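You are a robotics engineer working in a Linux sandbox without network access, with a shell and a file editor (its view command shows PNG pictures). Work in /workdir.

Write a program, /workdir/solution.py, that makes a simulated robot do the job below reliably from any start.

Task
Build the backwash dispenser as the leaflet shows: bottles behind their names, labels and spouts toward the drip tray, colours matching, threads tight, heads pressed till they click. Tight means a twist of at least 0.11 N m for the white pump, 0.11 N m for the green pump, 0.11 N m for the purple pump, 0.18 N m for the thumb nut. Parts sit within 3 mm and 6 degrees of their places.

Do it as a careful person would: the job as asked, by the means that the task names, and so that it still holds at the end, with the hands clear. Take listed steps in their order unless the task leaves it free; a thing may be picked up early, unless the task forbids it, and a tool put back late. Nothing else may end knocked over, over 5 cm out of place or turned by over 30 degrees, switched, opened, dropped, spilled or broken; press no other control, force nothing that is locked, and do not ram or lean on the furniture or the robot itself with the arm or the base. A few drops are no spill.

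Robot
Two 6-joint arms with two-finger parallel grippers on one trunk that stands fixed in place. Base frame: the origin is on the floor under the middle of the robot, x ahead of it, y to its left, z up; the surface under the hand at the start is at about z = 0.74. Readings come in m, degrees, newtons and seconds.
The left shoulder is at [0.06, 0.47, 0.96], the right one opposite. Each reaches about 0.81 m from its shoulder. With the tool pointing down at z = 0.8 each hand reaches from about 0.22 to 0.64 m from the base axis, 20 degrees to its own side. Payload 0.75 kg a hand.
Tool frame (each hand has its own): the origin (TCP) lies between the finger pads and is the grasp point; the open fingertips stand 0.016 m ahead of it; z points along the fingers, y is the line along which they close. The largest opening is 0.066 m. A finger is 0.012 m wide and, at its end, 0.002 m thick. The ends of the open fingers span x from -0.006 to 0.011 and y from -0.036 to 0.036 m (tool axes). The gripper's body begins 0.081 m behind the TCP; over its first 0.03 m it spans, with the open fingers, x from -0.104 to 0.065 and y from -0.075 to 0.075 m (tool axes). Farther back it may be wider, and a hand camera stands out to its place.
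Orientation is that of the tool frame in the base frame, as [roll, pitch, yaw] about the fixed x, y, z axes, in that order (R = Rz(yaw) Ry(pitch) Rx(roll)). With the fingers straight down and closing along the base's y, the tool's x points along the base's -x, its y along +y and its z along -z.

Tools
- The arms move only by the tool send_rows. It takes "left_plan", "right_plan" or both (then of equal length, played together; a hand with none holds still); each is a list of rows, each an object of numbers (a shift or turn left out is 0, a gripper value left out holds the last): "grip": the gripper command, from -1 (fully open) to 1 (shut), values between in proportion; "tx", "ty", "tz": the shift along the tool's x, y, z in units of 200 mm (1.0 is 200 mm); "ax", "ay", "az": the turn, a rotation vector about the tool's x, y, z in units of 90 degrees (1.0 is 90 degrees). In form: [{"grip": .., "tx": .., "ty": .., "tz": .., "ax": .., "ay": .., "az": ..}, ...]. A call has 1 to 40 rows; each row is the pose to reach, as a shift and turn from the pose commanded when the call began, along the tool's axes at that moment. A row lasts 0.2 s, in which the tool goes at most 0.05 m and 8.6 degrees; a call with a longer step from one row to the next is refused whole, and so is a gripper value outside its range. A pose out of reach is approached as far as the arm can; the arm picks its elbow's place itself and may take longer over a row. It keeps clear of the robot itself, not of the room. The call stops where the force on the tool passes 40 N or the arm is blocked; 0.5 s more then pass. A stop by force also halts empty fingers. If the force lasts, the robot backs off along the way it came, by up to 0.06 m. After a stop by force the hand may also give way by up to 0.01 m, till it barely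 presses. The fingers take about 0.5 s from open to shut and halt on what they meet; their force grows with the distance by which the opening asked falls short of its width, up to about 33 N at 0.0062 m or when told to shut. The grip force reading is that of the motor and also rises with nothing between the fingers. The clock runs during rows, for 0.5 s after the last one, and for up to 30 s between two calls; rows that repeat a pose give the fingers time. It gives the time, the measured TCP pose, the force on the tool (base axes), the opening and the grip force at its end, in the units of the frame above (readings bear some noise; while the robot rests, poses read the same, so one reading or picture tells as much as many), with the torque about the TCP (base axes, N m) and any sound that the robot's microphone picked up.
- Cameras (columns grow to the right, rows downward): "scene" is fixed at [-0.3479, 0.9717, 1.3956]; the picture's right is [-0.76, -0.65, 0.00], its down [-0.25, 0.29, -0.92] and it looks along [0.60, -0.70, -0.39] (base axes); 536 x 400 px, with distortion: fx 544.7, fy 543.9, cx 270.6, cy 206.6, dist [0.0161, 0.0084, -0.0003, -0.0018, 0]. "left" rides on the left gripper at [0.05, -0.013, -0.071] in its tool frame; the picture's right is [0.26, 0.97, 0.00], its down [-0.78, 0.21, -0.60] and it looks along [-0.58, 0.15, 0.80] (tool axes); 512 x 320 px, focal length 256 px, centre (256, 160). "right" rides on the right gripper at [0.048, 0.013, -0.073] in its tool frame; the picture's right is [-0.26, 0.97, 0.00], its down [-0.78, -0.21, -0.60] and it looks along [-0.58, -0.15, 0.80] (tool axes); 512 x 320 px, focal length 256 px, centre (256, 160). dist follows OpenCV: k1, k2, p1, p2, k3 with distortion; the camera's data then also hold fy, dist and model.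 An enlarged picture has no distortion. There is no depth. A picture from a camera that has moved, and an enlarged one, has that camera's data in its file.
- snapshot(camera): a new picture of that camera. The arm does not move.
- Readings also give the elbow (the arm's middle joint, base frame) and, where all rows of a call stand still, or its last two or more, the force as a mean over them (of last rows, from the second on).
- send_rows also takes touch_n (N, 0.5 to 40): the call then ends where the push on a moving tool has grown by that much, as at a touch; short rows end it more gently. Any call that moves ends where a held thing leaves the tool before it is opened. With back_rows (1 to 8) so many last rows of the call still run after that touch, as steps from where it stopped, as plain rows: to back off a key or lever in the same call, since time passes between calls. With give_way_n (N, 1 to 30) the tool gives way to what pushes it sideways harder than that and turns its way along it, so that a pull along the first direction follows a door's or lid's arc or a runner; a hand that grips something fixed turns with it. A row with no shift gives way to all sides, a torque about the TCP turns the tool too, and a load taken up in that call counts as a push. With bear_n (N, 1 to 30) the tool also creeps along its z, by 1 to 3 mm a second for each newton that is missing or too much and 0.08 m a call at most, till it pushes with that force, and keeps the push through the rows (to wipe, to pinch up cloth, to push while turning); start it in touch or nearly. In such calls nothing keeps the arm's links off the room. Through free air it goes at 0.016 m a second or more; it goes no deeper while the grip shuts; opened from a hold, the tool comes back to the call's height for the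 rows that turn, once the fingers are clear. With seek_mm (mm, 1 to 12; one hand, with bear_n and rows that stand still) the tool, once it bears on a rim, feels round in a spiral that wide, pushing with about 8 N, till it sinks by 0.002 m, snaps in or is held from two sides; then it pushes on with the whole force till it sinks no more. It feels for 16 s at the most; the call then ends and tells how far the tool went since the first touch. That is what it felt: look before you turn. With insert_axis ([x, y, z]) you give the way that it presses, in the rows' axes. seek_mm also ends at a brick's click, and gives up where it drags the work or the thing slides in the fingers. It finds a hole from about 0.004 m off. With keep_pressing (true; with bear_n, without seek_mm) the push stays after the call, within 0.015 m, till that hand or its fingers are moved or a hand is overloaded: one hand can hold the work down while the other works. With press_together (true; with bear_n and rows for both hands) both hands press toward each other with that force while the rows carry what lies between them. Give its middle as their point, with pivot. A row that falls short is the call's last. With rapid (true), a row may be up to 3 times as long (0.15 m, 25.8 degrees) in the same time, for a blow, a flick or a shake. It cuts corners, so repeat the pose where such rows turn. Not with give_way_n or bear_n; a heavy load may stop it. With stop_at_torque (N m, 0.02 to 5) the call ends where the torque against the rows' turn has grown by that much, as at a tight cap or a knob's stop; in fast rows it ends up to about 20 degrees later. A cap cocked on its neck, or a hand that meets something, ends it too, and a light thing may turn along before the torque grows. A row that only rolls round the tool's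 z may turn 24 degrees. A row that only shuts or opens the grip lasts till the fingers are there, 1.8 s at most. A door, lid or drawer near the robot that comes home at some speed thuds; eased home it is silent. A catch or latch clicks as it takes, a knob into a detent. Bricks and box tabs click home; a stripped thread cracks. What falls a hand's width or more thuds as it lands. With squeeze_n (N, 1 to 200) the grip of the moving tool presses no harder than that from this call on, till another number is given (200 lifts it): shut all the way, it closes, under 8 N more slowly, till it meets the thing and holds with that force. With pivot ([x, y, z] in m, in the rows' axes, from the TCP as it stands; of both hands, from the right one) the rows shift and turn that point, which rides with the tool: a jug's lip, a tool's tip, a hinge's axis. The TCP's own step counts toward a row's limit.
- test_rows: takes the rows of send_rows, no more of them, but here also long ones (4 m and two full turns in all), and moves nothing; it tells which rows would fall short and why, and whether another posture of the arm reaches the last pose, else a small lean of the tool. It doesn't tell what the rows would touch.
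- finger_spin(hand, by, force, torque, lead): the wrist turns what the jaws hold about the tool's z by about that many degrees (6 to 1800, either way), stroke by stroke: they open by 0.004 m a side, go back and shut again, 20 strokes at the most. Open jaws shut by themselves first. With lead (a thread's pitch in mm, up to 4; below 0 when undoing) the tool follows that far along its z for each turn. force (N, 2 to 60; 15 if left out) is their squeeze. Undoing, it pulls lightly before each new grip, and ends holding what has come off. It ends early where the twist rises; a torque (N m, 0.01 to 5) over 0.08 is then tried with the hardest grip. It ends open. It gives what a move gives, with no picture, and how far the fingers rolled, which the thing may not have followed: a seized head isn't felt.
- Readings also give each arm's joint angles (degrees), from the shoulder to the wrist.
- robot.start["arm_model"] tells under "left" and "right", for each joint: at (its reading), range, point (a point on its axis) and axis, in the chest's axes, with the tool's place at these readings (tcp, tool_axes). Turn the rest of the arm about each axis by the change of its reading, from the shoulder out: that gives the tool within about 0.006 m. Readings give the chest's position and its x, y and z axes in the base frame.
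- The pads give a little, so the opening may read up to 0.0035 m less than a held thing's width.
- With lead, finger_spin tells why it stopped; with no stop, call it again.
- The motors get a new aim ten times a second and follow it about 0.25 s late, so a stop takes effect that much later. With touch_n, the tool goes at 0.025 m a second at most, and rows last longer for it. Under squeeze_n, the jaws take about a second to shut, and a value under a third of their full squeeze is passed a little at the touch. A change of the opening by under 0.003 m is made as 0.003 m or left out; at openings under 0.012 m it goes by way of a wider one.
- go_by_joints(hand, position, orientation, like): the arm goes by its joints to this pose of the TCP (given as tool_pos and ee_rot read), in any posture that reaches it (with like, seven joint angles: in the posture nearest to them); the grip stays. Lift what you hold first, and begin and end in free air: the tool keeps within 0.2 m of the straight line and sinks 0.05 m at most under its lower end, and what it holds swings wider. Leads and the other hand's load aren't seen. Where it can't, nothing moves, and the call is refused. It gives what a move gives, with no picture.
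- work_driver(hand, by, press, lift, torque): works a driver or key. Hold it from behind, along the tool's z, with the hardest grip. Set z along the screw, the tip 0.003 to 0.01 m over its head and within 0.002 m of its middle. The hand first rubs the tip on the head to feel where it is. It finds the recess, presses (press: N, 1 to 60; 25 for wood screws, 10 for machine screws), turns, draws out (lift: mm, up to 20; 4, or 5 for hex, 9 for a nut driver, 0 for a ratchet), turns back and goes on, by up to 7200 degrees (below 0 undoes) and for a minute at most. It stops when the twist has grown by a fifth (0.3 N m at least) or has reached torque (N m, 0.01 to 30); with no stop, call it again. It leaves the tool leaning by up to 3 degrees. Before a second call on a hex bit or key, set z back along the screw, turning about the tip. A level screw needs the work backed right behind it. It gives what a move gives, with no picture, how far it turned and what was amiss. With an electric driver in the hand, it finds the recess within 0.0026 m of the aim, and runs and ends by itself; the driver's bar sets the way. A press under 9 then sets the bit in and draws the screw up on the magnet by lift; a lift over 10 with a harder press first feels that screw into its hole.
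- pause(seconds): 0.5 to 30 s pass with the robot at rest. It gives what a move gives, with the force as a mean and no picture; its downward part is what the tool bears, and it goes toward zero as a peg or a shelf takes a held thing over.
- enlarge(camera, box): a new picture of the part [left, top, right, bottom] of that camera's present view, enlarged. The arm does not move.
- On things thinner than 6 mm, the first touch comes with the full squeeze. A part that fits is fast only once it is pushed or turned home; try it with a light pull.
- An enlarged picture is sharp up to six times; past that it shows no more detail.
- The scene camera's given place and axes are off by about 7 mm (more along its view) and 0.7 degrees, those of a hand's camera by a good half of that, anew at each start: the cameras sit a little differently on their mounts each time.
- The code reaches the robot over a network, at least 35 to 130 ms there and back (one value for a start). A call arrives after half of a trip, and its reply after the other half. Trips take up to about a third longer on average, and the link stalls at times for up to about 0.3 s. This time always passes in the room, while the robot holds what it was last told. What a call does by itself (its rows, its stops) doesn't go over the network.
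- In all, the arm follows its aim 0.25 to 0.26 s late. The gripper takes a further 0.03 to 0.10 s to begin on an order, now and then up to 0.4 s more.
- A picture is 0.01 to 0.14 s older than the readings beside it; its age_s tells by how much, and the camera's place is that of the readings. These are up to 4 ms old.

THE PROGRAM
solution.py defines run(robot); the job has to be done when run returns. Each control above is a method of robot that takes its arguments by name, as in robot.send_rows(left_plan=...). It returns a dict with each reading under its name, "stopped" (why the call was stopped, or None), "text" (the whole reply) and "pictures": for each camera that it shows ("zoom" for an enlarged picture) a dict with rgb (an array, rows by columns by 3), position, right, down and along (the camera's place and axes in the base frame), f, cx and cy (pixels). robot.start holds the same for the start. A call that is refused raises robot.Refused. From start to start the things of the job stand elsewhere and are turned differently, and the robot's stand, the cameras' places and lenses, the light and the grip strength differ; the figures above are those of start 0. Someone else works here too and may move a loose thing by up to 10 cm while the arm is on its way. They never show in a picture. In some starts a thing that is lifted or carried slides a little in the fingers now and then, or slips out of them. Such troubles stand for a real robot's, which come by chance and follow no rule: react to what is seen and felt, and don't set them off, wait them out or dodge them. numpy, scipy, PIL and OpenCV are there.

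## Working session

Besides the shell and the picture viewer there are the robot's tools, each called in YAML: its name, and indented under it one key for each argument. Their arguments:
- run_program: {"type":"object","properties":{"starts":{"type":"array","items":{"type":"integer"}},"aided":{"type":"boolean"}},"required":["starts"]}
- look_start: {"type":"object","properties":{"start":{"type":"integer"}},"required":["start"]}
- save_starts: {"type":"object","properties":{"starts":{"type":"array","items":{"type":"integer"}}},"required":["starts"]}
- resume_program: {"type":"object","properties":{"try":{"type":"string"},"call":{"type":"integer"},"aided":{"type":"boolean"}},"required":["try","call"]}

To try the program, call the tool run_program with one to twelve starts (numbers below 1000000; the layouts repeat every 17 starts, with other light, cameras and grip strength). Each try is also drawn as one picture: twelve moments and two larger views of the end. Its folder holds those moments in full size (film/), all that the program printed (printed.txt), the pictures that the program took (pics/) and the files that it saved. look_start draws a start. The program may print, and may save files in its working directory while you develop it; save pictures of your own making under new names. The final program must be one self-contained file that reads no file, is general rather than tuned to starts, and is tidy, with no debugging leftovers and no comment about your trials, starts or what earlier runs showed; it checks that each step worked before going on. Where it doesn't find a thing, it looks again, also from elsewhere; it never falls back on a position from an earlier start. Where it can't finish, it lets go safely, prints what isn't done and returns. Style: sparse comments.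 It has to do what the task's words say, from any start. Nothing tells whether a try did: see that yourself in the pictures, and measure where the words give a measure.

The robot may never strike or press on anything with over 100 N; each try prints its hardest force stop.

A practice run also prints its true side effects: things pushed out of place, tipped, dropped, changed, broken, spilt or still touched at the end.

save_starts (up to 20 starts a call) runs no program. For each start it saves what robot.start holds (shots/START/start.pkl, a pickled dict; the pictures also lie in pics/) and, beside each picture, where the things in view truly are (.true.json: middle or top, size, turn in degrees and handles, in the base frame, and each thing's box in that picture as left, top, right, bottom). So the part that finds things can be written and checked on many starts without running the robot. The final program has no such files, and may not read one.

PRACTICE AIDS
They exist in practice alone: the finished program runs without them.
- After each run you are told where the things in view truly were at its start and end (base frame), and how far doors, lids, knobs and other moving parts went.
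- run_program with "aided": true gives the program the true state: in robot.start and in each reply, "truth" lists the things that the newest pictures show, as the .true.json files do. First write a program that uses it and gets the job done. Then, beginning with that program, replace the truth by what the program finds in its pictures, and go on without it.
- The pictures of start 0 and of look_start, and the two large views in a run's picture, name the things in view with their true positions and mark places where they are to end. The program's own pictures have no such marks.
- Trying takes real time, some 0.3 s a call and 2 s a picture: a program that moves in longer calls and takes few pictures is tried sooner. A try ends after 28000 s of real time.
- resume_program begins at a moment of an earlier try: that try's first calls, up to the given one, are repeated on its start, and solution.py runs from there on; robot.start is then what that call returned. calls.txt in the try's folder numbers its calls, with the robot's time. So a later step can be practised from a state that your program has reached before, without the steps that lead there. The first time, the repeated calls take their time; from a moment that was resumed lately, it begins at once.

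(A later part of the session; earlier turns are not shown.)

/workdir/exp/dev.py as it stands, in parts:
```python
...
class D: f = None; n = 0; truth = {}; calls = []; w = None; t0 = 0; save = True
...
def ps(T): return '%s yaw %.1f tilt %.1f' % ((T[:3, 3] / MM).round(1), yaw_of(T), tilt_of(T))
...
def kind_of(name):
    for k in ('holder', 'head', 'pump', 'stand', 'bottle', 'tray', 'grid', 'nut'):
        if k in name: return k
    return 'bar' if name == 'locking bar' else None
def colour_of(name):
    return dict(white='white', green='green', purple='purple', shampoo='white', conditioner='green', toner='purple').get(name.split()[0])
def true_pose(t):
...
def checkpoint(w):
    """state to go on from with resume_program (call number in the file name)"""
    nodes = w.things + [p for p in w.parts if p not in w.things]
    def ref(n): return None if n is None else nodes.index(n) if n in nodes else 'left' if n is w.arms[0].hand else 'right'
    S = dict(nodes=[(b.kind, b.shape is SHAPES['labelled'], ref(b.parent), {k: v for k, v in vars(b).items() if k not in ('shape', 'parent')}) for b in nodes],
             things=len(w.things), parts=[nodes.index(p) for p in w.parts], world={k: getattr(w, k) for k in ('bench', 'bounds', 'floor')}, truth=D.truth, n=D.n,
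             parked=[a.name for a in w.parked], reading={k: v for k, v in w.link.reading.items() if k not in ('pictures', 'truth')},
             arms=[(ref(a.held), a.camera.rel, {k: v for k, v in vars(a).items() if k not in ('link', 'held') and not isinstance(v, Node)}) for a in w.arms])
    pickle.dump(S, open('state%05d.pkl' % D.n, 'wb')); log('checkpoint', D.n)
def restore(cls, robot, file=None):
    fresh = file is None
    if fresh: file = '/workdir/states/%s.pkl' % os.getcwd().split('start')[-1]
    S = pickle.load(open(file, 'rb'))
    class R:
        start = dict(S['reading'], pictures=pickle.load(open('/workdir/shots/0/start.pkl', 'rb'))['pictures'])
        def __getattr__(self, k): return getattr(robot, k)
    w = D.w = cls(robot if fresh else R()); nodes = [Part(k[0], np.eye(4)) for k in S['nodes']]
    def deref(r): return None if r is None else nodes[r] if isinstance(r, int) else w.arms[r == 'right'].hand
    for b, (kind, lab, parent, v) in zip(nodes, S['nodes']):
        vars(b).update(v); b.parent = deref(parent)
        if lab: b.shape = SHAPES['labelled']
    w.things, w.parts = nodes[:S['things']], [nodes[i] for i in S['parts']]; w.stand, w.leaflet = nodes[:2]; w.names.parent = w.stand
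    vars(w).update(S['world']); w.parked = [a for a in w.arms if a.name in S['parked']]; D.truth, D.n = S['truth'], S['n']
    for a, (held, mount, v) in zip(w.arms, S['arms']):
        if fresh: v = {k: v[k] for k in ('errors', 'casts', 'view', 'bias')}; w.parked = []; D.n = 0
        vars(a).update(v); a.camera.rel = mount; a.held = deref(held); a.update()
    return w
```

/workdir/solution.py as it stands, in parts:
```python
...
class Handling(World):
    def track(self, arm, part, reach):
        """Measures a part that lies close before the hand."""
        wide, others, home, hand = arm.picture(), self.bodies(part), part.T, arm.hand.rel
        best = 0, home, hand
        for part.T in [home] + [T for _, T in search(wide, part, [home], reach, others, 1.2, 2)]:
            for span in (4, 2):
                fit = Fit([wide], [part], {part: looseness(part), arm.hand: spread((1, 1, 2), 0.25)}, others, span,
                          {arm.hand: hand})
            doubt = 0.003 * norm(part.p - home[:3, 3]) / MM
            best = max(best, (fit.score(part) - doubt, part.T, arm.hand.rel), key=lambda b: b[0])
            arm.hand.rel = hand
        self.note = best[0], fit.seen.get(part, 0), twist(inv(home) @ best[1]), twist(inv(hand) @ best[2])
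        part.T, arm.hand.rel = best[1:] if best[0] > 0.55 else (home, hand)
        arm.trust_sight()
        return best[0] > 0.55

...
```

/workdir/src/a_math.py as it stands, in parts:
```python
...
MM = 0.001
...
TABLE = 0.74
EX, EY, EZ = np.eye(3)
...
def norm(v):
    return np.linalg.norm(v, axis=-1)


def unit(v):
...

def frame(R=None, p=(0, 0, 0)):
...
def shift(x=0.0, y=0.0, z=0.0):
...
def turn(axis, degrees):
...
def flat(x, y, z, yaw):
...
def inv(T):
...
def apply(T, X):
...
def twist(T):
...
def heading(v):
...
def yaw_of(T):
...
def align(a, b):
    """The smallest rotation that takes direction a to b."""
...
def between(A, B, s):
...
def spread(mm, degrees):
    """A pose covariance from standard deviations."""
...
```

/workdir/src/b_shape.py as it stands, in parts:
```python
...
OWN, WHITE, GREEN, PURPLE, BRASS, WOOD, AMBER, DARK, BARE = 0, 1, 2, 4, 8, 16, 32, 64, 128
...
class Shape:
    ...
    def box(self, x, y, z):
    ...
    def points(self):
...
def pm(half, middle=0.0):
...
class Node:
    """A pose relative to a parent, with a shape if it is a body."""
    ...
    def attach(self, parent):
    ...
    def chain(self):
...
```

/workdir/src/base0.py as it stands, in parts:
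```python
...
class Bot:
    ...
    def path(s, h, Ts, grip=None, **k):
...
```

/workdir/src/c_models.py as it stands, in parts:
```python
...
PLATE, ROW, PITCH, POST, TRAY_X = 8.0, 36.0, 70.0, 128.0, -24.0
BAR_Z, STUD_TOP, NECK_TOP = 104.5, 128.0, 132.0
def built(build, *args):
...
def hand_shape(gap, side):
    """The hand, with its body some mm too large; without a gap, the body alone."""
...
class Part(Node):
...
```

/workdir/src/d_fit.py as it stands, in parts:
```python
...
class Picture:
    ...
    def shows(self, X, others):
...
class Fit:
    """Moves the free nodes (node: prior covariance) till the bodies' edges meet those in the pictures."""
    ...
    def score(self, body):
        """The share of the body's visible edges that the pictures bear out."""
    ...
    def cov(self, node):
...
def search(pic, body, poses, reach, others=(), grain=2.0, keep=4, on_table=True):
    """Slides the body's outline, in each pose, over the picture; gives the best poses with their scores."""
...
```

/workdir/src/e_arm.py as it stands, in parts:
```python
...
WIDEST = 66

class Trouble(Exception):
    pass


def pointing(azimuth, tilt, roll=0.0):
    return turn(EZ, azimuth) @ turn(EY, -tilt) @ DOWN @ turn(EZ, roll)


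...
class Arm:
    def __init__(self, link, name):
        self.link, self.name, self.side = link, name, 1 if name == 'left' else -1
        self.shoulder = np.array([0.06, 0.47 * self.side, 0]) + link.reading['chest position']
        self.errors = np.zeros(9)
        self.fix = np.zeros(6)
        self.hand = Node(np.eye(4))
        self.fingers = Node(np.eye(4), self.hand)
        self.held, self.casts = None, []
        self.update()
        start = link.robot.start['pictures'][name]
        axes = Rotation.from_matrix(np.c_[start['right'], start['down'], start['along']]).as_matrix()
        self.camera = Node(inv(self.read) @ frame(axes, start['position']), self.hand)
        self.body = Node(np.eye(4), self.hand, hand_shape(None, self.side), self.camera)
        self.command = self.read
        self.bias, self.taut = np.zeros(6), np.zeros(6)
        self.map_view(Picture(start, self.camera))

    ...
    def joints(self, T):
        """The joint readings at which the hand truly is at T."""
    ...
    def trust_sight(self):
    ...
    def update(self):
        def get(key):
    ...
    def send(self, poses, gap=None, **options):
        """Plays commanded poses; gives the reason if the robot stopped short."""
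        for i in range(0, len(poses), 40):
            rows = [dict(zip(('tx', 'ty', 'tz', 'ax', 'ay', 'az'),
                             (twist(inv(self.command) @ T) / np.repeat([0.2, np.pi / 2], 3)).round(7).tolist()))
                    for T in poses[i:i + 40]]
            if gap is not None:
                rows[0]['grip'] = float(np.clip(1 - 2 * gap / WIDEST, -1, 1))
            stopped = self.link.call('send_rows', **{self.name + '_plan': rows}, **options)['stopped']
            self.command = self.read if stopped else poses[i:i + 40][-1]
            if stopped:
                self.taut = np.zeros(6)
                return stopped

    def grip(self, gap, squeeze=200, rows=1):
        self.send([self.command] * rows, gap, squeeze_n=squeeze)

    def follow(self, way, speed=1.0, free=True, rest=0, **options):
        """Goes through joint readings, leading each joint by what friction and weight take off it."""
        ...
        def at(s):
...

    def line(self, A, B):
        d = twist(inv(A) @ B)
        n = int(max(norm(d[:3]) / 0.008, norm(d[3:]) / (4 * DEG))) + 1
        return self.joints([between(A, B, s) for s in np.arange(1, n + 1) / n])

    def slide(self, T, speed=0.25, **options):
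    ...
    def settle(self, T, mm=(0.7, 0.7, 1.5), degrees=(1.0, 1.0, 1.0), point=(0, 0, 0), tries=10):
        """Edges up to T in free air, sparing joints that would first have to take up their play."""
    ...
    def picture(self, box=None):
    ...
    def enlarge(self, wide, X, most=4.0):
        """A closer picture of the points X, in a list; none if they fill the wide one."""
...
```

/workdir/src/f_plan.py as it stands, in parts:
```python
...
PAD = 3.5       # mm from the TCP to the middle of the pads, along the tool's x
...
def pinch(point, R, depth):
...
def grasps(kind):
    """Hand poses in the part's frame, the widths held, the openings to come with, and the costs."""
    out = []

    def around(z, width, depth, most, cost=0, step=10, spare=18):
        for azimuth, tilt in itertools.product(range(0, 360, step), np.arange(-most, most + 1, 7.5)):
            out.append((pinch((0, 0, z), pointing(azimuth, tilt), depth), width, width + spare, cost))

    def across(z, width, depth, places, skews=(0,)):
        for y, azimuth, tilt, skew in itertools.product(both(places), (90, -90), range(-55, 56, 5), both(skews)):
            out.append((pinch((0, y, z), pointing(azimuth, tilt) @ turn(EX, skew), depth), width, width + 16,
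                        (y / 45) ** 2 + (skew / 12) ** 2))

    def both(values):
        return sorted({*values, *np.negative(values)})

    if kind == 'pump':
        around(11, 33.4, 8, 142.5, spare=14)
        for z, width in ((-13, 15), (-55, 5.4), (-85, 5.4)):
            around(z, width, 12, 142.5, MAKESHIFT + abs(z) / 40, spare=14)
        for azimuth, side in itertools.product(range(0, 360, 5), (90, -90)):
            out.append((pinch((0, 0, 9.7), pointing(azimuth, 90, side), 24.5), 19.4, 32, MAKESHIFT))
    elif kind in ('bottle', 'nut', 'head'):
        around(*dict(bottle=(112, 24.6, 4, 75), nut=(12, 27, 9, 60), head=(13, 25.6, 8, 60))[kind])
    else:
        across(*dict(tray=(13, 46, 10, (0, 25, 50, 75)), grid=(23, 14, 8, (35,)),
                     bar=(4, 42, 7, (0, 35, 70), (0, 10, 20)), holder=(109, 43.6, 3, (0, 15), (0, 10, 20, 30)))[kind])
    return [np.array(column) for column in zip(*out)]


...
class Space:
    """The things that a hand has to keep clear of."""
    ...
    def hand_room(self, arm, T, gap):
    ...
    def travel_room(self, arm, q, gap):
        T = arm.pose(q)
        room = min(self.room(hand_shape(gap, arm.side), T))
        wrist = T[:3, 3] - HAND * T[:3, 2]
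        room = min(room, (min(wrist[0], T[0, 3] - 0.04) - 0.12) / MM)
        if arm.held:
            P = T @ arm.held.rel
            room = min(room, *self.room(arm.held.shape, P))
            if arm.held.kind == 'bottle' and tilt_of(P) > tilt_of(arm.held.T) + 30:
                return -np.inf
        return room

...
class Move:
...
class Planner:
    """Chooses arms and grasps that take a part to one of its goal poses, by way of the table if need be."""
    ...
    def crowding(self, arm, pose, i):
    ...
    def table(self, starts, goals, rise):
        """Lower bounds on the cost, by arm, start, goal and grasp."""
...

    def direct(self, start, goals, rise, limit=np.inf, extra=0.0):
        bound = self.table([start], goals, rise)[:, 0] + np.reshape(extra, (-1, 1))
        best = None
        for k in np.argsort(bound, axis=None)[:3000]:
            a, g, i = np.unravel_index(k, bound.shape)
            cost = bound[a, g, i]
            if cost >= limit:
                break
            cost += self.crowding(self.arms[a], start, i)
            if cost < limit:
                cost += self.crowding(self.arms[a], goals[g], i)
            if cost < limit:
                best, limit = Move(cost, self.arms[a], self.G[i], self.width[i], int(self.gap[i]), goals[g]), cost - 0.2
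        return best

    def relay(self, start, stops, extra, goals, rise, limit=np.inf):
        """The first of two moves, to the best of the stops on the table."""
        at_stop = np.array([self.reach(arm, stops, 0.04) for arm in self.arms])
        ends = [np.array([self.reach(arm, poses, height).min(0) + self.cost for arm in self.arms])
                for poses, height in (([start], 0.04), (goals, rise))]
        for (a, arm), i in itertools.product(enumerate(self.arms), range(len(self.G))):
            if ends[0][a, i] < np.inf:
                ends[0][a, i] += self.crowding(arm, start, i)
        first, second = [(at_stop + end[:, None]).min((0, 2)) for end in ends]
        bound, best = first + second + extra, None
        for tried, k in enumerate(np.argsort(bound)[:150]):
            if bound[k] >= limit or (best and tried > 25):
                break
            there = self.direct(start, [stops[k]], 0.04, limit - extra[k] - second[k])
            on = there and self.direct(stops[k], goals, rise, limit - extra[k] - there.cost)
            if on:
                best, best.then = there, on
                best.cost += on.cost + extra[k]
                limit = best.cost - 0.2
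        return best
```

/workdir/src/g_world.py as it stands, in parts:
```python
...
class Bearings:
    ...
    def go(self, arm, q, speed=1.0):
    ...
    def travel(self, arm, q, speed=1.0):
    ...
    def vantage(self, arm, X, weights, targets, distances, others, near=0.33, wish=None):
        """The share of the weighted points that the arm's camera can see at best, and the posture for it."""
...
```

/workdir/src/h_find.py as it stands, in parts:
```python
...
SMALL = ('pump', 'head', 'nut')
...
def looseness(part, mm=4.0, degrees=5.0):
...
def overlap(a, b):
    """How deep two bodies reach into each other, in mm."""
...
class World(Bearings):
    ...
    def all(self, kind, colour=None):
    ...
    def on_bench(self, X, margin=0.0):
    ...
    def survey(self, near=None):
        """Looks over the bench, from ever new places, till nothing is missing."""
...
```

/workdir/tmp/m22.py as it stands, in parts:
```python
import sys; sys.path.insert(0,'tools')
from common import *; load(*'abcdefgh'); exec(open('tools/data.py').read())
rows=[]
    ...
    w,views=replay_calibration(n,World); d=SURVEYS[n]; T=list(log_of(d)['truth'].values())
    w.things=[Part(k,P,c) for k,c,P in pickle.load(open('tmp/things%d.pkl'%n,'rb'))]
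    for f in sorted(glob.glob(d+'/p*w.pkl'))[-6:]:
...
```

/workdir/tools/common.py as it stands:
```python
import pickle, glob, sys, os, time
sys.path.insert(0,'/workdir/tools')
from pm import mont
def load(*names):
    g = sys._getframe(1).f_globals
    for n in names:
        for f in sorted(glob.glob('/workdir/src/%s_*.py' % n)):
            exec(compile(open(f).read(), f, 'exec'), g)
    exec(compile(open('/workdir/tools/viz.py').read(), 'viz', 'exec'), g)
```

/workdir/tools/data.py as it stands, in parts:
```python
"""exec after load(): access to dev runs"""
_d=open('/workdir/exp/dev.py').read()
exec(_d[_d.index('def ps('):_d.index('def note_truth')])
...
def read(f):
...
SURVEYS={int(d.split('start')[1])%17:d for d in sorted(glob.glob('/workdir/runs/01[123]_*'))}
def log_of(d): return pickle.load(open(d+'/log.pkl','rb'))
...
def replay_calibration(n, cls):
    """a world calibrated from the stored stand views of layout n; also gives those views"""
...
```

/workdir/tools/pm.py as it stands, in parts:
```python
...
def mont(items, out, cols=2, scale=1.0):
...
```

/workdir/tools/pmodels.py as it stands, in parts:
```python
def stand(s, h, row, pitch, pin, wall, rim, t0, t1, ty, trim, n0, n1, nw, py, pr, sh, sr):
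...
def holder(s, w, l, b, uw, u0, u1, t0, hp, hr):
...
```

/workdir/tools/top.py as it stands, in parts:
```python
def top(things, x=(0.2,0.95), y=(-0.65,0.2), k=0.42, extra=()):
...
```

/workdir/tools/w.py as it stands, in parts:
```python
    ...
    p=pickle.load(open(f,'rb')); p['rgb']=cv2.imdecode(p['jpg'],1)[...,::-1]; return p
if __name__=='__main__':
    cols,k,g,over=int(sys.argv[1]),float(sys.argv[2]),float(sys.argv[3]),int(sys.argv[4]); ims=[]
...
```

```bash
cd /workdir && cat runs/015_start35/out.txt runs/015_start36/out.txt | cut -c1-190; python tools/w.py 4 0.62 1.2 0 $(ls runs/015_start35/p*w.pkl | sed -n '1p;3p') $(ls runs/015_start35/p*z.pkl | sed -n '1p;6p') $(ls runs/015_start36/p*w.pkl | sed -n '1p;3p') $(ls runs/015_start36/p*z.pkl | sed -n '1p;6p')
```

```text
[0] 12.393005834736364 right [ -1.5 -14.4 113.3] yaw -90.0 tilt 127.8 [-0.71 -0.35 -0.61] [ 13.77  56.68  51.38  55.41  41.34 -97.64]
[0] ([0.702, -0.184, 0.796], -86.0, 0, 119)
[3] track (np.True_, holder, '0.61 112', '[ 4.92 -2.03 -0.02] mm [-0.03 -0.01  0.36] deg', '[-0.18 -0.08 -0.7 ] mm [-0.02 -0.09  0.07] deg')
[5] track (np.True_, holder, '0.59 88', '[-0.44 -0.89  0.03] mm [-0.02  0.02 -0.29] deg', '[0.26 0.13 1.  ] mm [ 0.05 -0.1  -0.  ] deg')
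[7] True
[7] held [ 706.2 -199.5  853.8] yaw -83.4 tilt 127.8 gap 45.0 [-5.6 -0.8 -0.2] [-0.18 -0.61  0.09] cmd-read [ 0.  -1.2  0.8]
[11] ([0.704, -0.182, 0.799], -90.0, 5, 11)
[12]    * send_rows stopped in row 6 (right hand): the held thing left the tool; the commanded pose is now the measured one None
[12] 5 [ 707.2 -194.5  865.3] yaw -81.8 tilt 127.3 gap 15.5 [-0.7 -0.9  0.4] [-0.07  0.03  0.02] cmd-read [0. 0. 0.]
[15] ([0.716, -0.181, 0.803], -98.0, 12, 15)
[16] 10 [ 704.7 -194.3  865. ] yaw -82.3 tilt 127.8 gap 15.5 [ 7.4  4.2 -1.9] [-0.05 -0.1   0.15] cmd-read [  5.6 -11.7  11.4]
[19] ([0.714, -0.181, 0.802], -98.0, 11, 19)
[20] 15 [ 702.1 -195.2  864.3] yaw -82.6 tilt 128.2 gap 15.5 [ 6.2  4.2 -4.4] [ 0.   -0.09  0.06] cmd-read [  6.9 -10.3  16.7]
[23] ([0.714, -0.182, 0.801], -99.0, 9, 23)
[24] 25 [ 700.5 -196.5  863.9] yaw -83.6 tilt 129.2 gap 15.2 [-0.6  1.5 -7.5] [ 0.01 -0.03  0.06] cmd-read [10.8 -8.5 33.3]
[27] ([0.714, -0.184, 0.8], -99.0, 7, 27)
[31] ([0.714, -0.184, 0.8], -99.0, 7, 31)
[36] ([0.719, -0.186, 0.796], -102.0, 0, 36)
[36] end: real 27 s, cpu 2 s, clock None
[0] 0.9629978685319462 right [  0.  -19.4 110.2] yaw 90.0 tilt 155.0 [ 0.42  0.   -0.91] [ 8.55 46.74 60.01 27.55 68.68 92.8 ]
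[0] ([0.613, -0.282, 0.796], -93.0, 0, 100)
[3] track (np.True_, holder, '0.96 58', '[ 3.69 -2.52 -0.05] mm [0.02 0.03 0.04] deg', '[ 0.26 -0.02 -2.19] mm [-0.08 -0.02 -0.04] deg')
[5] track (np.True_, holder, '0.98 59', '[ 0.08  0.17 -0.01] mm [ 0.01  0.   -0.05] deg', '[ 0.05 -0.   -0.48] mm [-0.   -0.03 -0.  ] deg')
[8] True
[8] held [ 610.4 -300.3  848.2] yaw 87.0 tilt 155.0 gap 43.8 [-1.  -1.3  3.5] [-0.02 -0.17 -0.1 ] cmd-read [-2.  -0.1 -2.1]
[12] ([0.613, -0.282, 0.796], -93.0, 0, 12)
[13] 5 [ 609.2 -301.   848.6] yaw 87.3 tilt 155.4 gap 43.8 [ 0.   0.1 -5.2] [ 0.06 -0.09 -0.02] cmd-read [ 3.9  1.1 18.5]
[16] ([0.612, -0.283, 0.796], -93.0, 0, 16)
[17] 10 [ 607.7 -301.9  848.8] yaw 87.4 tilt 155.7 gap 43.8 [ 0.1 -1.  -7.5] [-0.1  -0.23 -0.02] cmd-read [ 5.5  1.5 23.7]
[20] ([0.61, -0.284, 0.797], -93.0, 0, 20)
[21] 15 [ 605.9 -301.8  849.5] yaw 87.0 tilt 155.7 gap 43.8 [ -0.5   0.6 -10.1] [-0.06 -0.21  0.  ] cmd-read [ 7.4  0.4 28. ]
[24] ([0.608, -0.284, 0.797], -93.0, 0, 24)
[25] 25 [ 603.9 -303.6  850.4] yaw 86.4 tilt 156.3 gap 43.8 [  2.6   0.3 -12.4] [-0.09  0.    0.06] cmd-read [ 9.5  0.9 37.1]
[28] ([0.606, -0.286, 0.798], -93.0, 1, 28)
[32] ([0.606, -0.286, 0.798], -93.0, 1, 32)
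[37] ([0.611, -0.284, 0.796], -93.0, 0, 37)
[37] end: real 33 s, cpu 2 s, clock None
```

View /workdir/tmp/a.png

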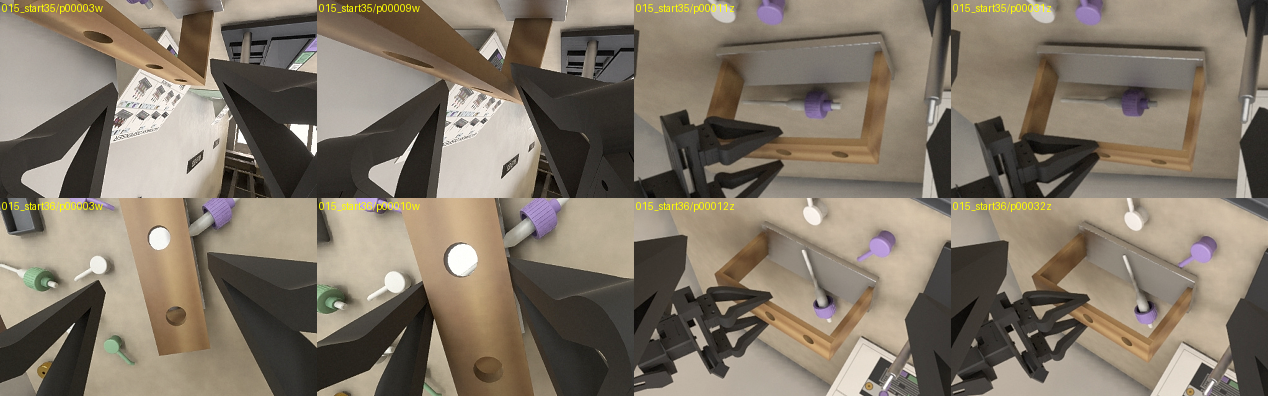

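```bash
cd /workdir
python - <<'E'
s=open('src/f_plan.py').read()
s=s.replace("pinch((0, y, z), pointing(azimuth, tilt) @ turn(EX, skew), depth)","pinch((0, y, z), turn(EY, skew) @ pointing(azimuth, tilt), depth)")
s=s.replace('''    else:
        across(*dict(tray=(13, 46, 10, (0, 25, 50, 75)), grid=(23, 14, 8, (35,)),
                     bar=(4, 42, 7, (0, 35, 70), (0, 10, 20)), holder=(109, 43.6, 3, (0, 15), (0, 10, 20, 30)))[kind])
''','''    elif kind == 'holder':
        for y, z, side, tilt, roll in itertools.product(pm(90.6), (40, 50, 60), pm(1), range(40, 71, 5), (0, 180)):
            out.append((pinch((-12 * side, y, z), pointing(0, tilt * side, roll), 5), 7.4, 26, 0))
    else:
        across(*dict(tray=(13, 46, 10, (0, 25, 50, 75)), grid=(23, 14, 8, (35,)),
                     bar=(4, 42, 7, (0, 35, 70), (0, 10, 20)))[kind])
    for y, azimuth, tilt in itertools.product(pm(35), (0, 180), range(-50, 51, 5)) if kind == 'grid' else ():
        out.append((pinch((0, y, 23), pointing(azimuth, tilt), 8), 24, 40, 1.5))
''')
s=s.replace('''    def direct(self''','''    def easiest(self, poses, rise=0.04):
        """The least cost of having the hand on the part in one of these poses, and the hand's body there."""
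        bound, best = np.array([self.reach(arm, poses, rise) + self.cost for arm in self.arms]), (np.inf, None)
        for k in np.argsort(bound, axis=None)[:1500]:
            a, g, i = np.unravel_index(k, bound.shape)
            if bound[a, g, i] >= best[0] - 0.2:
                break
            hand = Node(poses[g] @ self.G[i], None, hand_shape(int(self.gap[i]), self.arms[a].side))
            best = min(best, (bound[a, g, i] + self.crowding(self.arms[a], poses[g], i), hand), key=lambda b: b[0])
        return best

    def direct(self''')
open('src/f_plan.py','w').write(s)
s=open('src/e_arm.py').read()
s=s.replace('''        self.fingers = Node(np.eye(4), self.hand)
''','''        self.fingers, self.pinch = Node(np.eye(4), self.hand), Node(np.eye(4), self.hand)
''')
s=s.replace('''class Trouble(Exception):
    pass
''','''class Trouble(Exception):
    pass


class Slipped(Trouble):
    pass
''')
s=s.replace('''            if stopped:
                self.taut = np.zeros(6)
                return stopped
''','''            if stopped:
                self.taut = np.zeros(6)
            if self.held and gap is None and self.gap < self.width - 4:
                raise Slipped(f'the {self.held} slipped out')
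            if stopped:
                return stopped
''').replace("self.held, self.casts = None, []","self.held, self.width, self.casts = None, 0, []")
open('src/e_arm.py','w').write(s)
s=open('exp/dev.py').read()
s=s.replace("'left' if n is w.arms[0].hand","'left' if n is w.arms[0].pinch").replace("w.arms[r == 'right'].hand","w.arms[r == 'right'].pinch")
s=s.replace("parked=[a.name","pinch=[a.pinch.rel for a in w.arms], extra={k: getattr(w, k) for k in ('holder_home',) if hasattr(w, k)}, parked=[a.name")
s=s.replace("    for a, (held, mount, v) in","    vars(w).update(S.get('extra', {}))\n    for a, T in zip(w.arms, S.get('pinch', [])): a.pinch.rel = T\n    for a, (held, mount, v) in")
open('exp/dev.py','w').write(s)
E
cat > src/i_hands.py <<'E'


# ---------------------------------------------------------------- picking up and putting down

IN_GRIP = spread((2.5, 0.7, 2.5), (2, 5, 2))
IN_ROOM = spread(2, 0.3)


class Handling(World):
    def track(self, arm, part, reach):
        """Measures a part that lies close before the hand."""
        wide, others, home, hand = arm.picture(), self.bodies(part), part.T, arm.hand.rel
        best = 0, home, hand
        for part.T in [home] + [T for _, T in search(wide, part, [home], reach, others, 1.2, 2)]:
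            for span in (4, 2):
                fit = Fit([wide], [part], {part: looseness(part), arm.hand: spread((1, 1, 2), 0.25)}, others, span,
                          {arm.hand: hand})
            X = apply(part.T, part.shape.spots)
            bare = (wide.at(wide.tints, X) == BARE) & wide.shows(X, others)
            doubt = 0.003 * norm(part.p - home[:3, 3]) / MM + bare.mean()
            best = max(best, (fit.score(part) - doubt, part.T, arm.hand.rel), key=lambda b: b[0])
            arm.hand.rel = hand
        self.note = best[0], fit.seen.get(part, 0), twist(inv(home) @ best[1]), twist(inv(hand) @ best[2])
        part.T, arm.hand.rel = best[1:] if best[0] > 0.55 else (home, hand)
        arm.trust_sight()
        return best[0] > 0.55

    def way_out(self, arm, part, T, gap):
        end = self.space(part).way_out(arm, T, gap)[1]
        return 0.05 * unit(EZ - T[:3, 2]) if end is None else end[:3, 3] - T[:3, 3]

    def take(self, part, move):
        """Closes the hand on the part; tells whether the part was there."""
        arm = move.arm
        back = self.way_out(arm, part, part.T @ move.grasp, move.gap)
        self.go(arm, arm.joints(shift(*back) @ part.T @ move.grasp))
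        if not self.track(arm, part, 12):
            return False
        arm.slide(shift(*0.45 * back) @ part.T @ move.grasp, gap=move.gap, rest=1)
        if self.track(arm, part, 4):
            arm.slide(part.T @ move.grasp, 0.15)
            arm.settle(part.T @ move.grasp, 1.5, 2, tries=3)
            arm.grip(0)
            if abs(arm.gap + 1 - move.width) < 3.5:
                self.hold(arm, part)
                return True
            arm.grip(move.gap)
        arm.slide(shift(*back) @ part.T @ move.grasp)
        arm.grip(WIDEST)
        return False

    def hold(self, arm, part):
        arm.pinch.rel = shift(PAD * MM, 0, 8 * MM)
        part.attach(arm.pinch)
        arm.held, arm.width = part, arm.gap

    def lift(self, arm, height=0.05):
        arm.slide(shift(z=height) @ arm.hand.T, 0.2)
        return self.measure(arm)

    def measure(self, arm):
        """Finds how the part sits in the fingers; gives how well the picture bears that out."""
        wide, part, home = arm.picture(), arm.held, arm.pinch.rel
        others, best = self.bodies(part), (0, home)

        def guesses():
            yield home
            arm.pinch.rel = home
            poses = [arm.pinch.T @ turn(EY, a) @ part.rel for a in range(-30, 31, 3)]
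            for _, T in search(wide, part, poses, 12, others, 1.2, 4, False):
                yield inv(arm.hand.T) @ T @ inv(part.rel)
        for arm.pinch.rel in guesses():
            for span in (5, 2.5):
                fit = Fit([wide], [part], {arm.pinch: IN_GRIP + spread(2, 0)}, others, span, {arm.pinch: home})
            best = max(best, (fit.score(part), arm.pinch.rel), key=lambda b: b[0])
            if best[0] > 0.82:
                break
        self.note = fit.seen.get(part, 0), twist(inv(home) @ best[1]), np.sqrt(np.diag(fit.cov(arm.pinch)))
        arm.pinch.rel = best[1] if best[0] > 0.55 else home
        return best[0]

    def carrying(self, arm, T):
        """The hand's pose that has its part at T."""
        return T @ inv(arm.held.T) @ arm.hand.T

    def release(self, arm, gap, onto=None):
        part, arm.held = arm.held, None
        part.attach(onto)
        arm.grip(gap, rows=2)
        return part

    def withdraw(self, arm, part):
        arm.slide(shift(*self.way_out(arm, part, arm.hand.T, int(arm.gap))) @ arm.hand.T, 0.3)
        arm.grip(WIDEST)

    def put_down(self, arm, goal, gap):
        self.go(arm, arm.joints(self.carrying(arm, shift(z=0.045) @ goal)), 0.7)
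        self.measure(arm)
        arm.slide(self.carrying(arm, shift(z=8 * MM) @ goal))
        arm.slide(self.carrying(arm, shift(z=-4 * MM) @ goal), 0.08, free=False)
        arm.held.T = shift(z=goal[2, 3] - arm.held.p[2]) @ arm.held.T
        self.withdraw(arm, self.release(arm, gap))

    def assembly(self):
        return [b for b in self.things if self.stand in b.chain()]

    def watch(self, arm, X):
        """Brings the other arm's camera to where it shows the points X and the stand."""
        other, middle = self.other(arm), X.mean(0)
        S = apply(self.stand.T @ shift(z=2 * MM), self.stand.shape.edges[::40, :3])

        def aside(Q, C):
            d = C[:, :3, 3] - middle
            return (d[:, 1] * other.side > 0.1) * np.clip(1.6 - unit(d)[:, 2], 0, 1)
        weights = np.r_[np.full(len(X), 1 / len(X)), np.full(len(S), 0.7 / len(S))]
        q = self.vantage(other, np.r_[X, S], weights, [middle, (middle + self.stand.p) / 2], (0.3, 0.36, 0.45),
                         self.things + [arm.fingers, arm.body], 0.33, aside)[1]
        self.parked = []
        self.travel(other, q)
        wide, hand, best = other.picture(), other.hand.rel, (0, other.hand.rel)
        bodies = self.assembly()
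        for reach in (5, 12, 30):
            T = search(wide, self.stand, [self.stand.T], reach, self.bodies(self.stand), 2, 1)[0][1]
            other.hand.rel = self.stand.T @ inv(T) @ hand
            for span in (6, 3):
                fit = Fit([wide], bodies, {other.hand: spread(4, 0.6)}, self.bodies(), span)
            best = max(best, (fit.score(self.stand), other.hand.rel), key=lambda b: b[0])
            other.hand.rel = hand
            if best[0] > 0.75:
                break
        self.note = best[0], twist(inv(hand) @ best[1])
        other.hand.rel = best[1]
        other.trust_sight()

    def observe(self, arm, focus, loose, reach=4):
        """Fits both hands and the loose nodes to both cameras' pictures, enlarged round each set of points."""
        other = self.other(arm)
        wide = other.picture()
        pics = [arm.picture(), wide] + [pic for X in focus for pic in other.enlarge(wide, X, 5)]
        bodies = self.assembly() + [arm.held] * bool(arm.held)
        free = {arm.hand: IN_ROOM, other.hand: spread(1, 0.15), **loose}
        fit = Fit(pics, bodies, free, self.bodies(), reach)
        for each in self.arms:
            each.trust_sight()
        return fit
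E
cat > src/j_clear.py <<'E'


# ---------------------------------------------------------------- fetching parts

SLOT = dict(white=PITCH, green=0, purple=-PITCH)
RISE = dict(tray=0.035, grid=0.04, bottle=0.06, bar=0.045, nut=0.04, pump=0.125, head=0.035)
COLLAR_Z, HEAD_Z = 115.0, 28.0


def dispenser_shape(s):
    s.box(pm(26, ROW), pm(144), (0, 170))


def footprint(body, T):
    """The room that a body takes up as it is lifted."""
    return [Node(shift(z=z * MM) @ T, None, body.shape) for z in range(6, 45, 6)]


class Fetching(Handling):
    holder_home = None

    def place(self, part):
        """Where the part belongs."""
        y = SLOT.get(part.colour, 0)
        if part.kind == 'nut':
            y = POST if part is self.all('nut')[0] else -POST
        x, z = dict(tray=(TRAY_X, PLATE), grid=(TRAY_X, PLATE + 2.5), bottle=(ROW, PLATE), bar=(ROW, BAR_Z),
                    nut=(ROW, BAR_Z + 8), pump=(ROW, COLLAR_Z), head=(ROW, COLLAR_Z + HEAD_Z))[part.kind]
        return self.stand.T @ shift(x * MM, y * MM, z * MM)

    def goals(self, part):
        step = dict(bottle=360, head=360, nut=10, pump=10).get(part.kind, 180)
        return [self.place(part) @ turn(EZ, yaw) for yaw in range(0, 360, step)]

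    def loose(self):
        return [part for part in self.parts if part in self.things and not part.parent]

    def stops(self, part, avoid):
        """Free places on the table for the part, and what speaks against each."""
        space, lying = Space([b for b in self.things if b is not part] + list(avoid), self.bounds), np.eye(4)
        if part.kind == 'pump':
            axis = part.T[:3, 2]
            level = apply(turn(EZ, heading(axis)) @ turn(EY, 86), EZ)
            lying = shift(z=16.7 * MM) @ align(axis, level) @ frame(part.T) @ shift(z=-10 * MM)
        poses, costs = [], []
        for x, y in itertools.product(np.arange(-0.22, 0, 0.035), np.sinh(np.arange(-7, 8) * 0.25) * 0.16):
            for yaw in range(0, 1 if part.kind == 'nut' else 360, 30):
                T = self.bench @ flat(x, y, 0, yaw) @ lying
                C = apply(T, part.shape.corners)
                base = C[part.shape.corners[:, 2] >= 0]
                if self.on_bench(base, 0.015).all() and C[:, 0].min() > 0.21:
                    room = space.room(part.shape, T, 0.05)[0]
                    if room > 12:
                        poses.append(T)
                        costs.append(((50 - room) / 30) ** 2 + (not self.on_bench(base, 0.045).all()))
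        return poses, np.array(costs)

    def plan(self, part, avoid=None):
        """The next move for a part; with bodies to avoid, it is one to a place on the table."""
        planner, goals, rise = Planner(self.arms, part, self.space(part)), self.goals(part), RISE[part.kind]
        move = planner.direct(part.T, goals, rise) if avoid is None else None
        if not move or move.cost > 5:
            stops, costs = self.stops(part, avoid or ())
            limit = move.cost - 2.5 if move else np.inf
            move = stops and planner.relay(part.T, stops, costs, goals, rise, limit) or move
        return move

    def access(self, part, without=(), extra=()):
        bodies = [b for b in self.things if b is not part and b not in without] + list(extra)
        return Planner(self.arms, part, Space(bodies, self.bounds)).easiest([part.T])

    def in_the_way(self, part):
        """The loose things that keep the hand from the part, and the room that it needs."""
        near = [b for b in self.loose() if b is not part and norm(b.middle - part.middle) < 0.28]
        above = [b for b in near if b.kind == 'pump' and max(overlap(b, f) for f in footprint(part, part.T)) > 0]
        least, hand = self.access(part, near)
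        if not hand:
            raise Trouble(f'the {part} is out of reach')
        if self.access(part, above)[0] < least + 4:
            near = above
        for b in sorted(near, key=lambda b: -b.shape.radius):
            if b not in above and self.access(part, [c for c in near if c is not b])[0] < least + 4:
                near = [c for c in near if c is not b]
        hand = self.access(part, near)[1]
        return near, [Node(shift(z=-z) @ hand.T, None, hand.shape) for z in (0, 0.02)]

    def uncover(self, part, avoid=(), depth=0):
        blockers, room = self.in_the_way(part) if depth < 3 else ([], [])
        for b in sorted(blockers, key=lambda b: b.kind == 'holder'):
            if b.kind == 'holder':
                self.shift_holder(b, part, [*avoid, *room], depth)
            else:
                self.set_aside(b, [*avoid, *room], depth + 1)

    def shift_holder(self, holder, part, avoid, depth):
        """Slides the holder along its length till the part can be reached."""
        best = np.inf, None
        for side in (-1, 1):
            swept = []
            for distance in np.arange(0.02, 0.3, 0.02):
                swept.append(Node(holder.T @ shift(y=side * distance), None, holder.shape))
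                hit = [b for b in self.things if b not in (holder, part) and max(overlap(b, s) for s in swept) > -5]
                if any(b.kind not in SMALL or b.parent for b in hit) or not self.on_bench(swept[-1].p, 0.065):
                    break
                cost = self.access(part, self.loose(), swept[-1:])[0] + 2 * len(hit) + 5 * distance
                best = min(best, (cost, list(swept), hit), key=lambda b: b[0])
        if best[0] == np.inf:
            raise Trouble(f'the holder cannot be got away from the {part}')
        _, swept, hit = best
        for b in hit:
            if self.access(b, [c for c in self.loose() if c is not holder])[0] < 20:
                self.set_aside(b, [*avoid, *swept], depth + 1)
        if self.holder_home is None:
            self.holder_home = holder.T
        self.uncover(holder, [*avoid, *swept], depth + 1)
        touched = [b for b in self.loose() if b is not holder and max(overlap(b, s) for s in swept) > -10]
        self.drag(holder, swept[-1].T)
        for b in touched:
            self.inspect(b)

    def drag(self, holder, goal):
        for _ in range(4):
            planner = Planner(self.arms, holder, self.space(holder))
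            ways = ([between(holder.T, goal, share * s) for s in (1, 0.75, 0.5, 0.25)] for share in (1, 0.7, 0.4))
            move = next(filter(None, (planner.along(holder.T, way) for way in ways)), None)
            if not move:
                raise Trouble('the holder cannot be slid')
            arm = move.arm
            if self.take(holder, move):
                target, lag = self.carrying(arm, move.goal), np.zeros(3)
                for _ in range(4):
                    if arm.slide(shift(*lag) @ target, 0.2, free=False) or norm((holder.p - move.goal[:3, 3])[:2]) < 0.008:
                        break
                    lag[:2] = np.clip(lag[:2] + (move.goal[:3, 3] - holder.p)[:2], -0.03, 0.03)
                arm.relax()
                self.withdraw(arm, self.release(arm, move.gap))
                holder.T = flat(*holder.p[:2], TABLE, yaw_of(holder.T))
            self.inspect(holder)
            if norm(holder.p - goal[:3, 3]) < 0.022:
                return

    def fetch(self, part, avoid=None, depth=0):
        """Lifts the part for its next move, which it returns."""
        for _ in range(5):
            if part not in self.things:
                self.survey(part.middle)
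            if part in self.rough:
                self.inspect(part)
            if part.kind == 'bottle' and not self.seek_label(part):
                part.T, part.faces, avoid = part.T @ turn(EZ, 90 * min(part.faces)), {0, 1, 2, 3}, avoid or ()
            self.uncover(part, avoid or (), depth)
            move = self.plan(part, avoid)
            if move and self.take(part, move):
                self.lift(move.arm)
                return move
            self.rough.add(part)
        raise Trouble(f'the {part} cannot be picked up')

    def set_aside(self, part, avoid, depth=0):
        move = self.fetch(part, avoid, depth)
        self.put_down(move.arm, move.goal, move.gap)

    def bring(self, part):
        """Gets the part into the hand that is to fit it."""
        for _ in range(5):
            move = self.fetch(part)
            if not move.then:
                return move
            self.put_down(move.arm, move.goal, move.gap)
        raise Trouble(f'no grasp takes the {part} to its place')

    def clear_stand(self):
        """Moves what lies on the stand or would be shut in behind the dispenser."""
        dispenser = Node(self.stand.T, None, built(dispenser_shape))
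        for part in self.loose():
            if part.kind in SMALL and (overlap(part, self.stand) > -3 or self.access(part, self.loose(), [dispenser])[0]
                                       > self.access(part, self.loose())[0] + 2):
                self.set_aside(part, [dispenser])
E
python - <<'E'
s=open('/workdir/src/f_plan.py').read()
s=s.replace('''    def relay(self''','''    def along(self, start, way):
        """A grasp that serves all along a way, whose first pose is its end."""
        poses, best = [start] + way, None
        for arm in self.arms:
            bound = self.reach(arm, poses, 0).max(0)
            for i in np.flatnonzero(bound < np.inf):
                cost = bound[i] + max(self.crowding(arm, T, i) for T in poses)
                if cost < (best.cost if best else np.inf):
                    best = Move(cost, arm, self.G[i], self.width[i], int(self.gap[i]), way[0])
        return best

    def relay(self''')
s=s.replace("P = T @ arm.held.rel","P = T @ arm.pinch.rel @ arm.held.rel")
open('/workdir/src/f_plan.py','w').write(s)
s=open('/workdir/src/e_arm.py').read()
s=s.replace('''    def line(self''','''    def relax(self):
        """Takes the strain off whatever the hand holds."""
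        self.taut = np.zeros(6)
        self.follow([self.q], 0.3, free=False)

    def line(self''')
open('/workdir/src/e_arm.py','w').write(s)
E
cat > tmp/m23.py <<'E'
import sys,traceback; sys.path.insert(0,'tools')
from common import *; load(*'abcdefghij'); exec(open('tools/data.py').read())
class Dry(Fetching):
    s=''
    def take(s,p,m): s.s+=' %s%s:%s%.0f'%(p.kind[:2],(p.colour or ' ')[0].strip(),m.arm.name[0].upper(),m.cost); s.p=p; return True
    def lift(s,a): pass
    def inspect(s,p): s.rough.discard(p)
    def seek_label(s,p): return True
    def put_down(s,a,g,gap): s.p.T=g; s.s+='>'
    def drag(s,h,goal):
        m=Planner(s.arms,h,s.space(h)).along(h.T,[between(h.T,goal,k) for k in (1,.75,.5,.25)])
        s.s+=' DRAG%.0f(%s)'%((goal[1,3]-h.p[1])/MM,m and '%.0f'%m.cost); h.T=goal
def world(n):
    w,_=replay_calibration(n,Dry); T=list(log_of(SURVEYS[n])['truth'].values())
    w.things=[Part(k,P,c) for k,c,P in pickle.load(open('tmp/things%d.pkl'%n,'rb'))]; w.stand=w.things[0]; w.floor=TABLE
    w.things=[b for b in w.things if b.kind not in('bottle','nut')]+[Part(kind_of(t['name']),true_pose(t),colour_of(t['name'])) for t in T if kind_of(t['name']) in('bottle','nut') and abs(t['centre'][1])<.68]
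    if n==9: w.things[1].T=w.stand.T@shift(.17)
    w.parts=w.things[2:]
    bar=w.all('bar')[0]; w.things.append(Part('rest',flat(*bar.p[:2],TABLE,yaw_of(bar.T))))
    w.bounds=min(w.stand.p[1]-.55,min(apply(p.T,p.shape.corners)[:,1].min() for p in w.parts)-.13),w.stand.p[1]+.7
    return w
if __name__=='__main__':
  for n in map(int,sys.argv[1:]):
    w=world(n); t0=time.time()
    try: w.clear_stand()
    except Trouble as e: w.s+=' [%s]'%e
    for kind in RISE:
        for p in w.all(kind):
            try: w.bring(p)
            except Trouble as e: w.s+=' [%s]'%e
            p.T=w.place(p); p.attach(w.stand)
    print(n,w.s,'%.0fs'%(time.time()-t0),flush=True)
E
(OMP_NUM_THREADS=1 timeout 570 python tmp/m23.py 0 1 2 3 4 5 6 7 8 & OMP_NUM_THREADS=1 timeout 570 python tmp/m23.py 9 10 11 12 13 14 15 16; wait) 2>&1 | sort -n
```

```text
0  pug:R5> [the tray cannot be picked up] gr:L4> gr:R4 bow:L2 bog:L5> bog:R5 bop:L2> bop:R2 [the bar is out of reach] nu:R1> nu:L1 nu:R2 pup:R2 puw:R2> puw:L2 pug:R4 hep:R3 heg:R6> heg:R5 hew:R3> hew:L3 48s
1  pug:L4> tr:L1 gr:L2 bow:L1 bog:L2 bop:L3 ba:L6 nu:R1> nu:L1 nu:R5 DRAG-219(None) pup:R10> DRAG0(2) pup:L2 puw:R2> puw:L1 pug:L2 hep:R4> hep:L3 heg:R2> heg:L2 hew:R1> hew:L1 26s
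2  tr:R6> tr:L6 gr:L3> gr:L2 bow:L2 bog:L3 bop:L2> bop:R2 [the bar is out of reach] nu:R1> nu:L1 nu:R1 DRAG-200(3) pup:R3> DRAG0(3) pup:R2 pug:R3 puw:R2> puw:L2 hep:R2> hep:R2 hew:R1> hew:L1 heg:R3> heg:L3 32s
3  tr:R1 gr:R2 bow:L2 bog:L4 bop:R2 ba:L10 nu:R2> nu:L1 puw:R2> nu:R1 puw:L2 pug:R2 pup:R4> pup:R2 hep:R4 heg:R2 hew:R1> hew:L1 20s
4  tr:R1 gr:L5 bow:L2 bog:L3 bop:L1> bop:R1 [the bar cannot be picked up] nu:R2> nu:L1 nu:R1 pug:R6 puw:R3 DRAG-157(1) pup:R2 hep:R1 heg:R2> heg:R1 hew:R2> hew:L2 20s
5  tr:L1 gr:L2 bow:L1 bog:L4 bop:L4 ba:L4 nu:R1> nu:L1 nu:R1 puw:R2> puw:L2 pup:R2 [the green pump is out of reach] hep:R3 heg:R5 hew:R1> hew:L1 10s
6  tr:R1 gr:R2 bow:L1 bog:L4 bop:R3 [the bar is out of reach] nu:R1> nu:L1 nu:R1 pup:R2 DRAG-120(1) pug:R2> DRAG0(1) pug:L2 puw:R5> puw:L2 hep:R1 heg:R2 hew:R4 22s
7  tr:R2 gr:L5 bow:L1 bog:L2 bop:L1> bop:R1 ba:L6 nu:L1 nu:R1 puw:R3> puw:L2 DRAG-220(7) pup:R2 pug:L2 hep:R1 heg:R2> heg:L2 hew:R1> hew:L1 18s
8  puw:R5> tr:L1 gr:L5 bow:L1 bog:L1 bop:L3 [the bar is out of reach] nu:R0> nu:L0 nu:R2 pug:R2> pug:L2 puw:L1 DRAG-159(2) pup:R9> pup:L2 hep:R3> hep:L3 heg:R1> heg:L1 hew:R1> hew:L1 29s
9  tr:L1 gr:L2 bow:L1 bog:L2 bop:L3 [the bar is out of reach] nu:R1> nu:L1 nu:R2 pug:R4 puw:R3> puw:L1 DRAG-140(1) pup:R5> DRAG0(1) pup:R2 hep:R2> hep:R2 heg:R2> heg:L2 hew:R1> hew:L1 36s
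10  puw:R3> tr:L1 gr:L4 bow:L1 bog:L2 bop:L2> bop:R2 ba:L4 nu:R1> nu:L1 nu:R1 DRAG-237(None) pup:R3> DRAG0(None) pup:R2 pug:R4 puw:L1 hep:R3 heg:R2> heg:L2 hew:R1> hew:L1 21s
11  tr:R2 gr:L2> gr:R2 bow:L5 bog:L2> bog:R2 bop:L1> bop:R1 [the bar is out of reach] pup:R2> nu:R2> nu:L2 nu:R1 pup:R2 DRAG-200(14) puw:R8> puw:R2 pug:R2 hep:R1 heg:R2> heg:R2 hew:R4> hew:R4 34s
12  tr:L2 gr:L2 bow:L1 bog:L2 bop:L4> bop:L4 ba:L5 nu:R1> nu:L1 nu:R4 DRAG80(2) pup:R13> DRAG0(1) pup:L2 pug:R2> pug:L2 puw:R2> puw:L2 hep:R4> hep:L4 hew:R1> hew:L1 heg:R2> heg:L2 32s
13  pug:R4> tr:L1 gr:L2 bow:L0 bog:L1 bop:L3 ba:L2 nu:R0> nu:L0 DRAG59(1) puw:R3> DRAG-177(6) nu:R9 pup:R2 puw:L1 pug:R5 hep:R3> hep:R3 heg:R1> heg:L1 hew:R1> hew:L1 22s
14  tr:R3> tr:L3 gr:L3 bow:L1 bog:L3 bop:L2> bop:R2 ba:L6 nu:R1> nu:L1 pup:R3> DRAG-218(9) nu:R4 pup:R2 puw:R2> puw:L2 pug:R5 hep:R2> hep:R2 heg:R3> heg:L3 hew:R1> hew:L1 33s
15  pup:R2> tr:R4 gr:L2 bow:L1 bog:L3 bop:L1> bop:R1 ba:L21 nu:R1> nu:L1 DRAG-140(3) nu:R5 pup:R2 DRAG-60(None) pug:R2 puw:R3> puw:L2 hep:R1> hep:R1 heg:R5 hew:R1> hew:L1 27s
16  tr:L3 gr:L4 bow:L1 bog:L3 bop:L1> bop:R1 ba:L4 nu:L1 nu:R1 pup:R3 heg:R2> DRAG-140(9) pug:R5> pug:L2 puw:R2> puw:L2 hep:R1 hew:R2> hew:L1 heg:L2 25s
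```

```bash
cd /workdir && cat > tmp/m24.py <<'E'
import sys; __name__='x'; exec(open('tmp/m23.py').read()); exec(open('tools/top.py').read())
ims=[]
for n,kind,col in ((5,'pump','green'),(8,'bar',None),(0,'bar',None),(6,'bar',None),(11,'bar',None),(15,'bar',None)):
    w=world(n); p,=w.all(kind,col); sp=w.space(*w.loose()); pl=Planner(w.arms,p,sp); a=w.arms[0]
    c=pl.reach(a,[p.T],.04)[0]; R=sorted([(sp.hand_room(a,p.T@pl.G[i],int(pl.gap[i])),c[i],i) for i in np.flatnonzero(c<np.inf)])[::-1]
    print(n,ps(p.T),len(R),np.array(R[:4]).tolist())
    ims.append((str(n),top(w.things,(.35,.95),(-.1,.6),.55,[Node(p.T@pl.G[R[0][2]],None,hand_shape(int(pl.gap[R[0][2]]),1))] if R else [])))
mont(ims,'tmp/a.png',3)
E
python tmp/m24.py | sed 's/\(\.[0-9]\)[0-9]*/\1/g'
```

```text
5 [656.5  62.2 753.1] yaw -74.0 tilt 86.9 95 [[0.0, 3.1, 4095.0], [-1.2, 7.6, 2193.0], [-1.3, 7.3, 1458.0], [-2.0, 1.7, 3135.0]]
8 [547.5 396.7 740.1] yaw 11.6 tilt 0.0 9 [[-2.7, 1.0, 930.0], [-2.9, 0.8, 196.0], [-2.9, 0.8, 384.0], [-2.9, 0.8, 548.0]]
0 [675.3 358.6 740. ] yaw 6.8 tilt 0.0 0 []
6 [527.2 306.5 740.1] yaw 177.6 tilt 0.1 10 [[-2.6, 0.9, 87.0], [-2.8, 0.8, 196.0], [-2.8, 0.8, 82.0], [-2.9, 1.0, 384.0]]
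11 [603.2 299.1 740.1] yaw 5.3 tilt 0.0 6 [[-2.6, 1.1, 930.0], [-2.9, 0.8, 925.0], [-2.9, 0.8, 736.0], [-2.9, 0.8, 548.0]]
15 [668.5 341.9 754. ] yaw 174.8 tilt 0.0 148 [[7.1, 5.5, 693.0], [7.1, 6.0, 609.0], [7.1, 3.8, 505.0], [7.1, 4.0, 423.0]]
```

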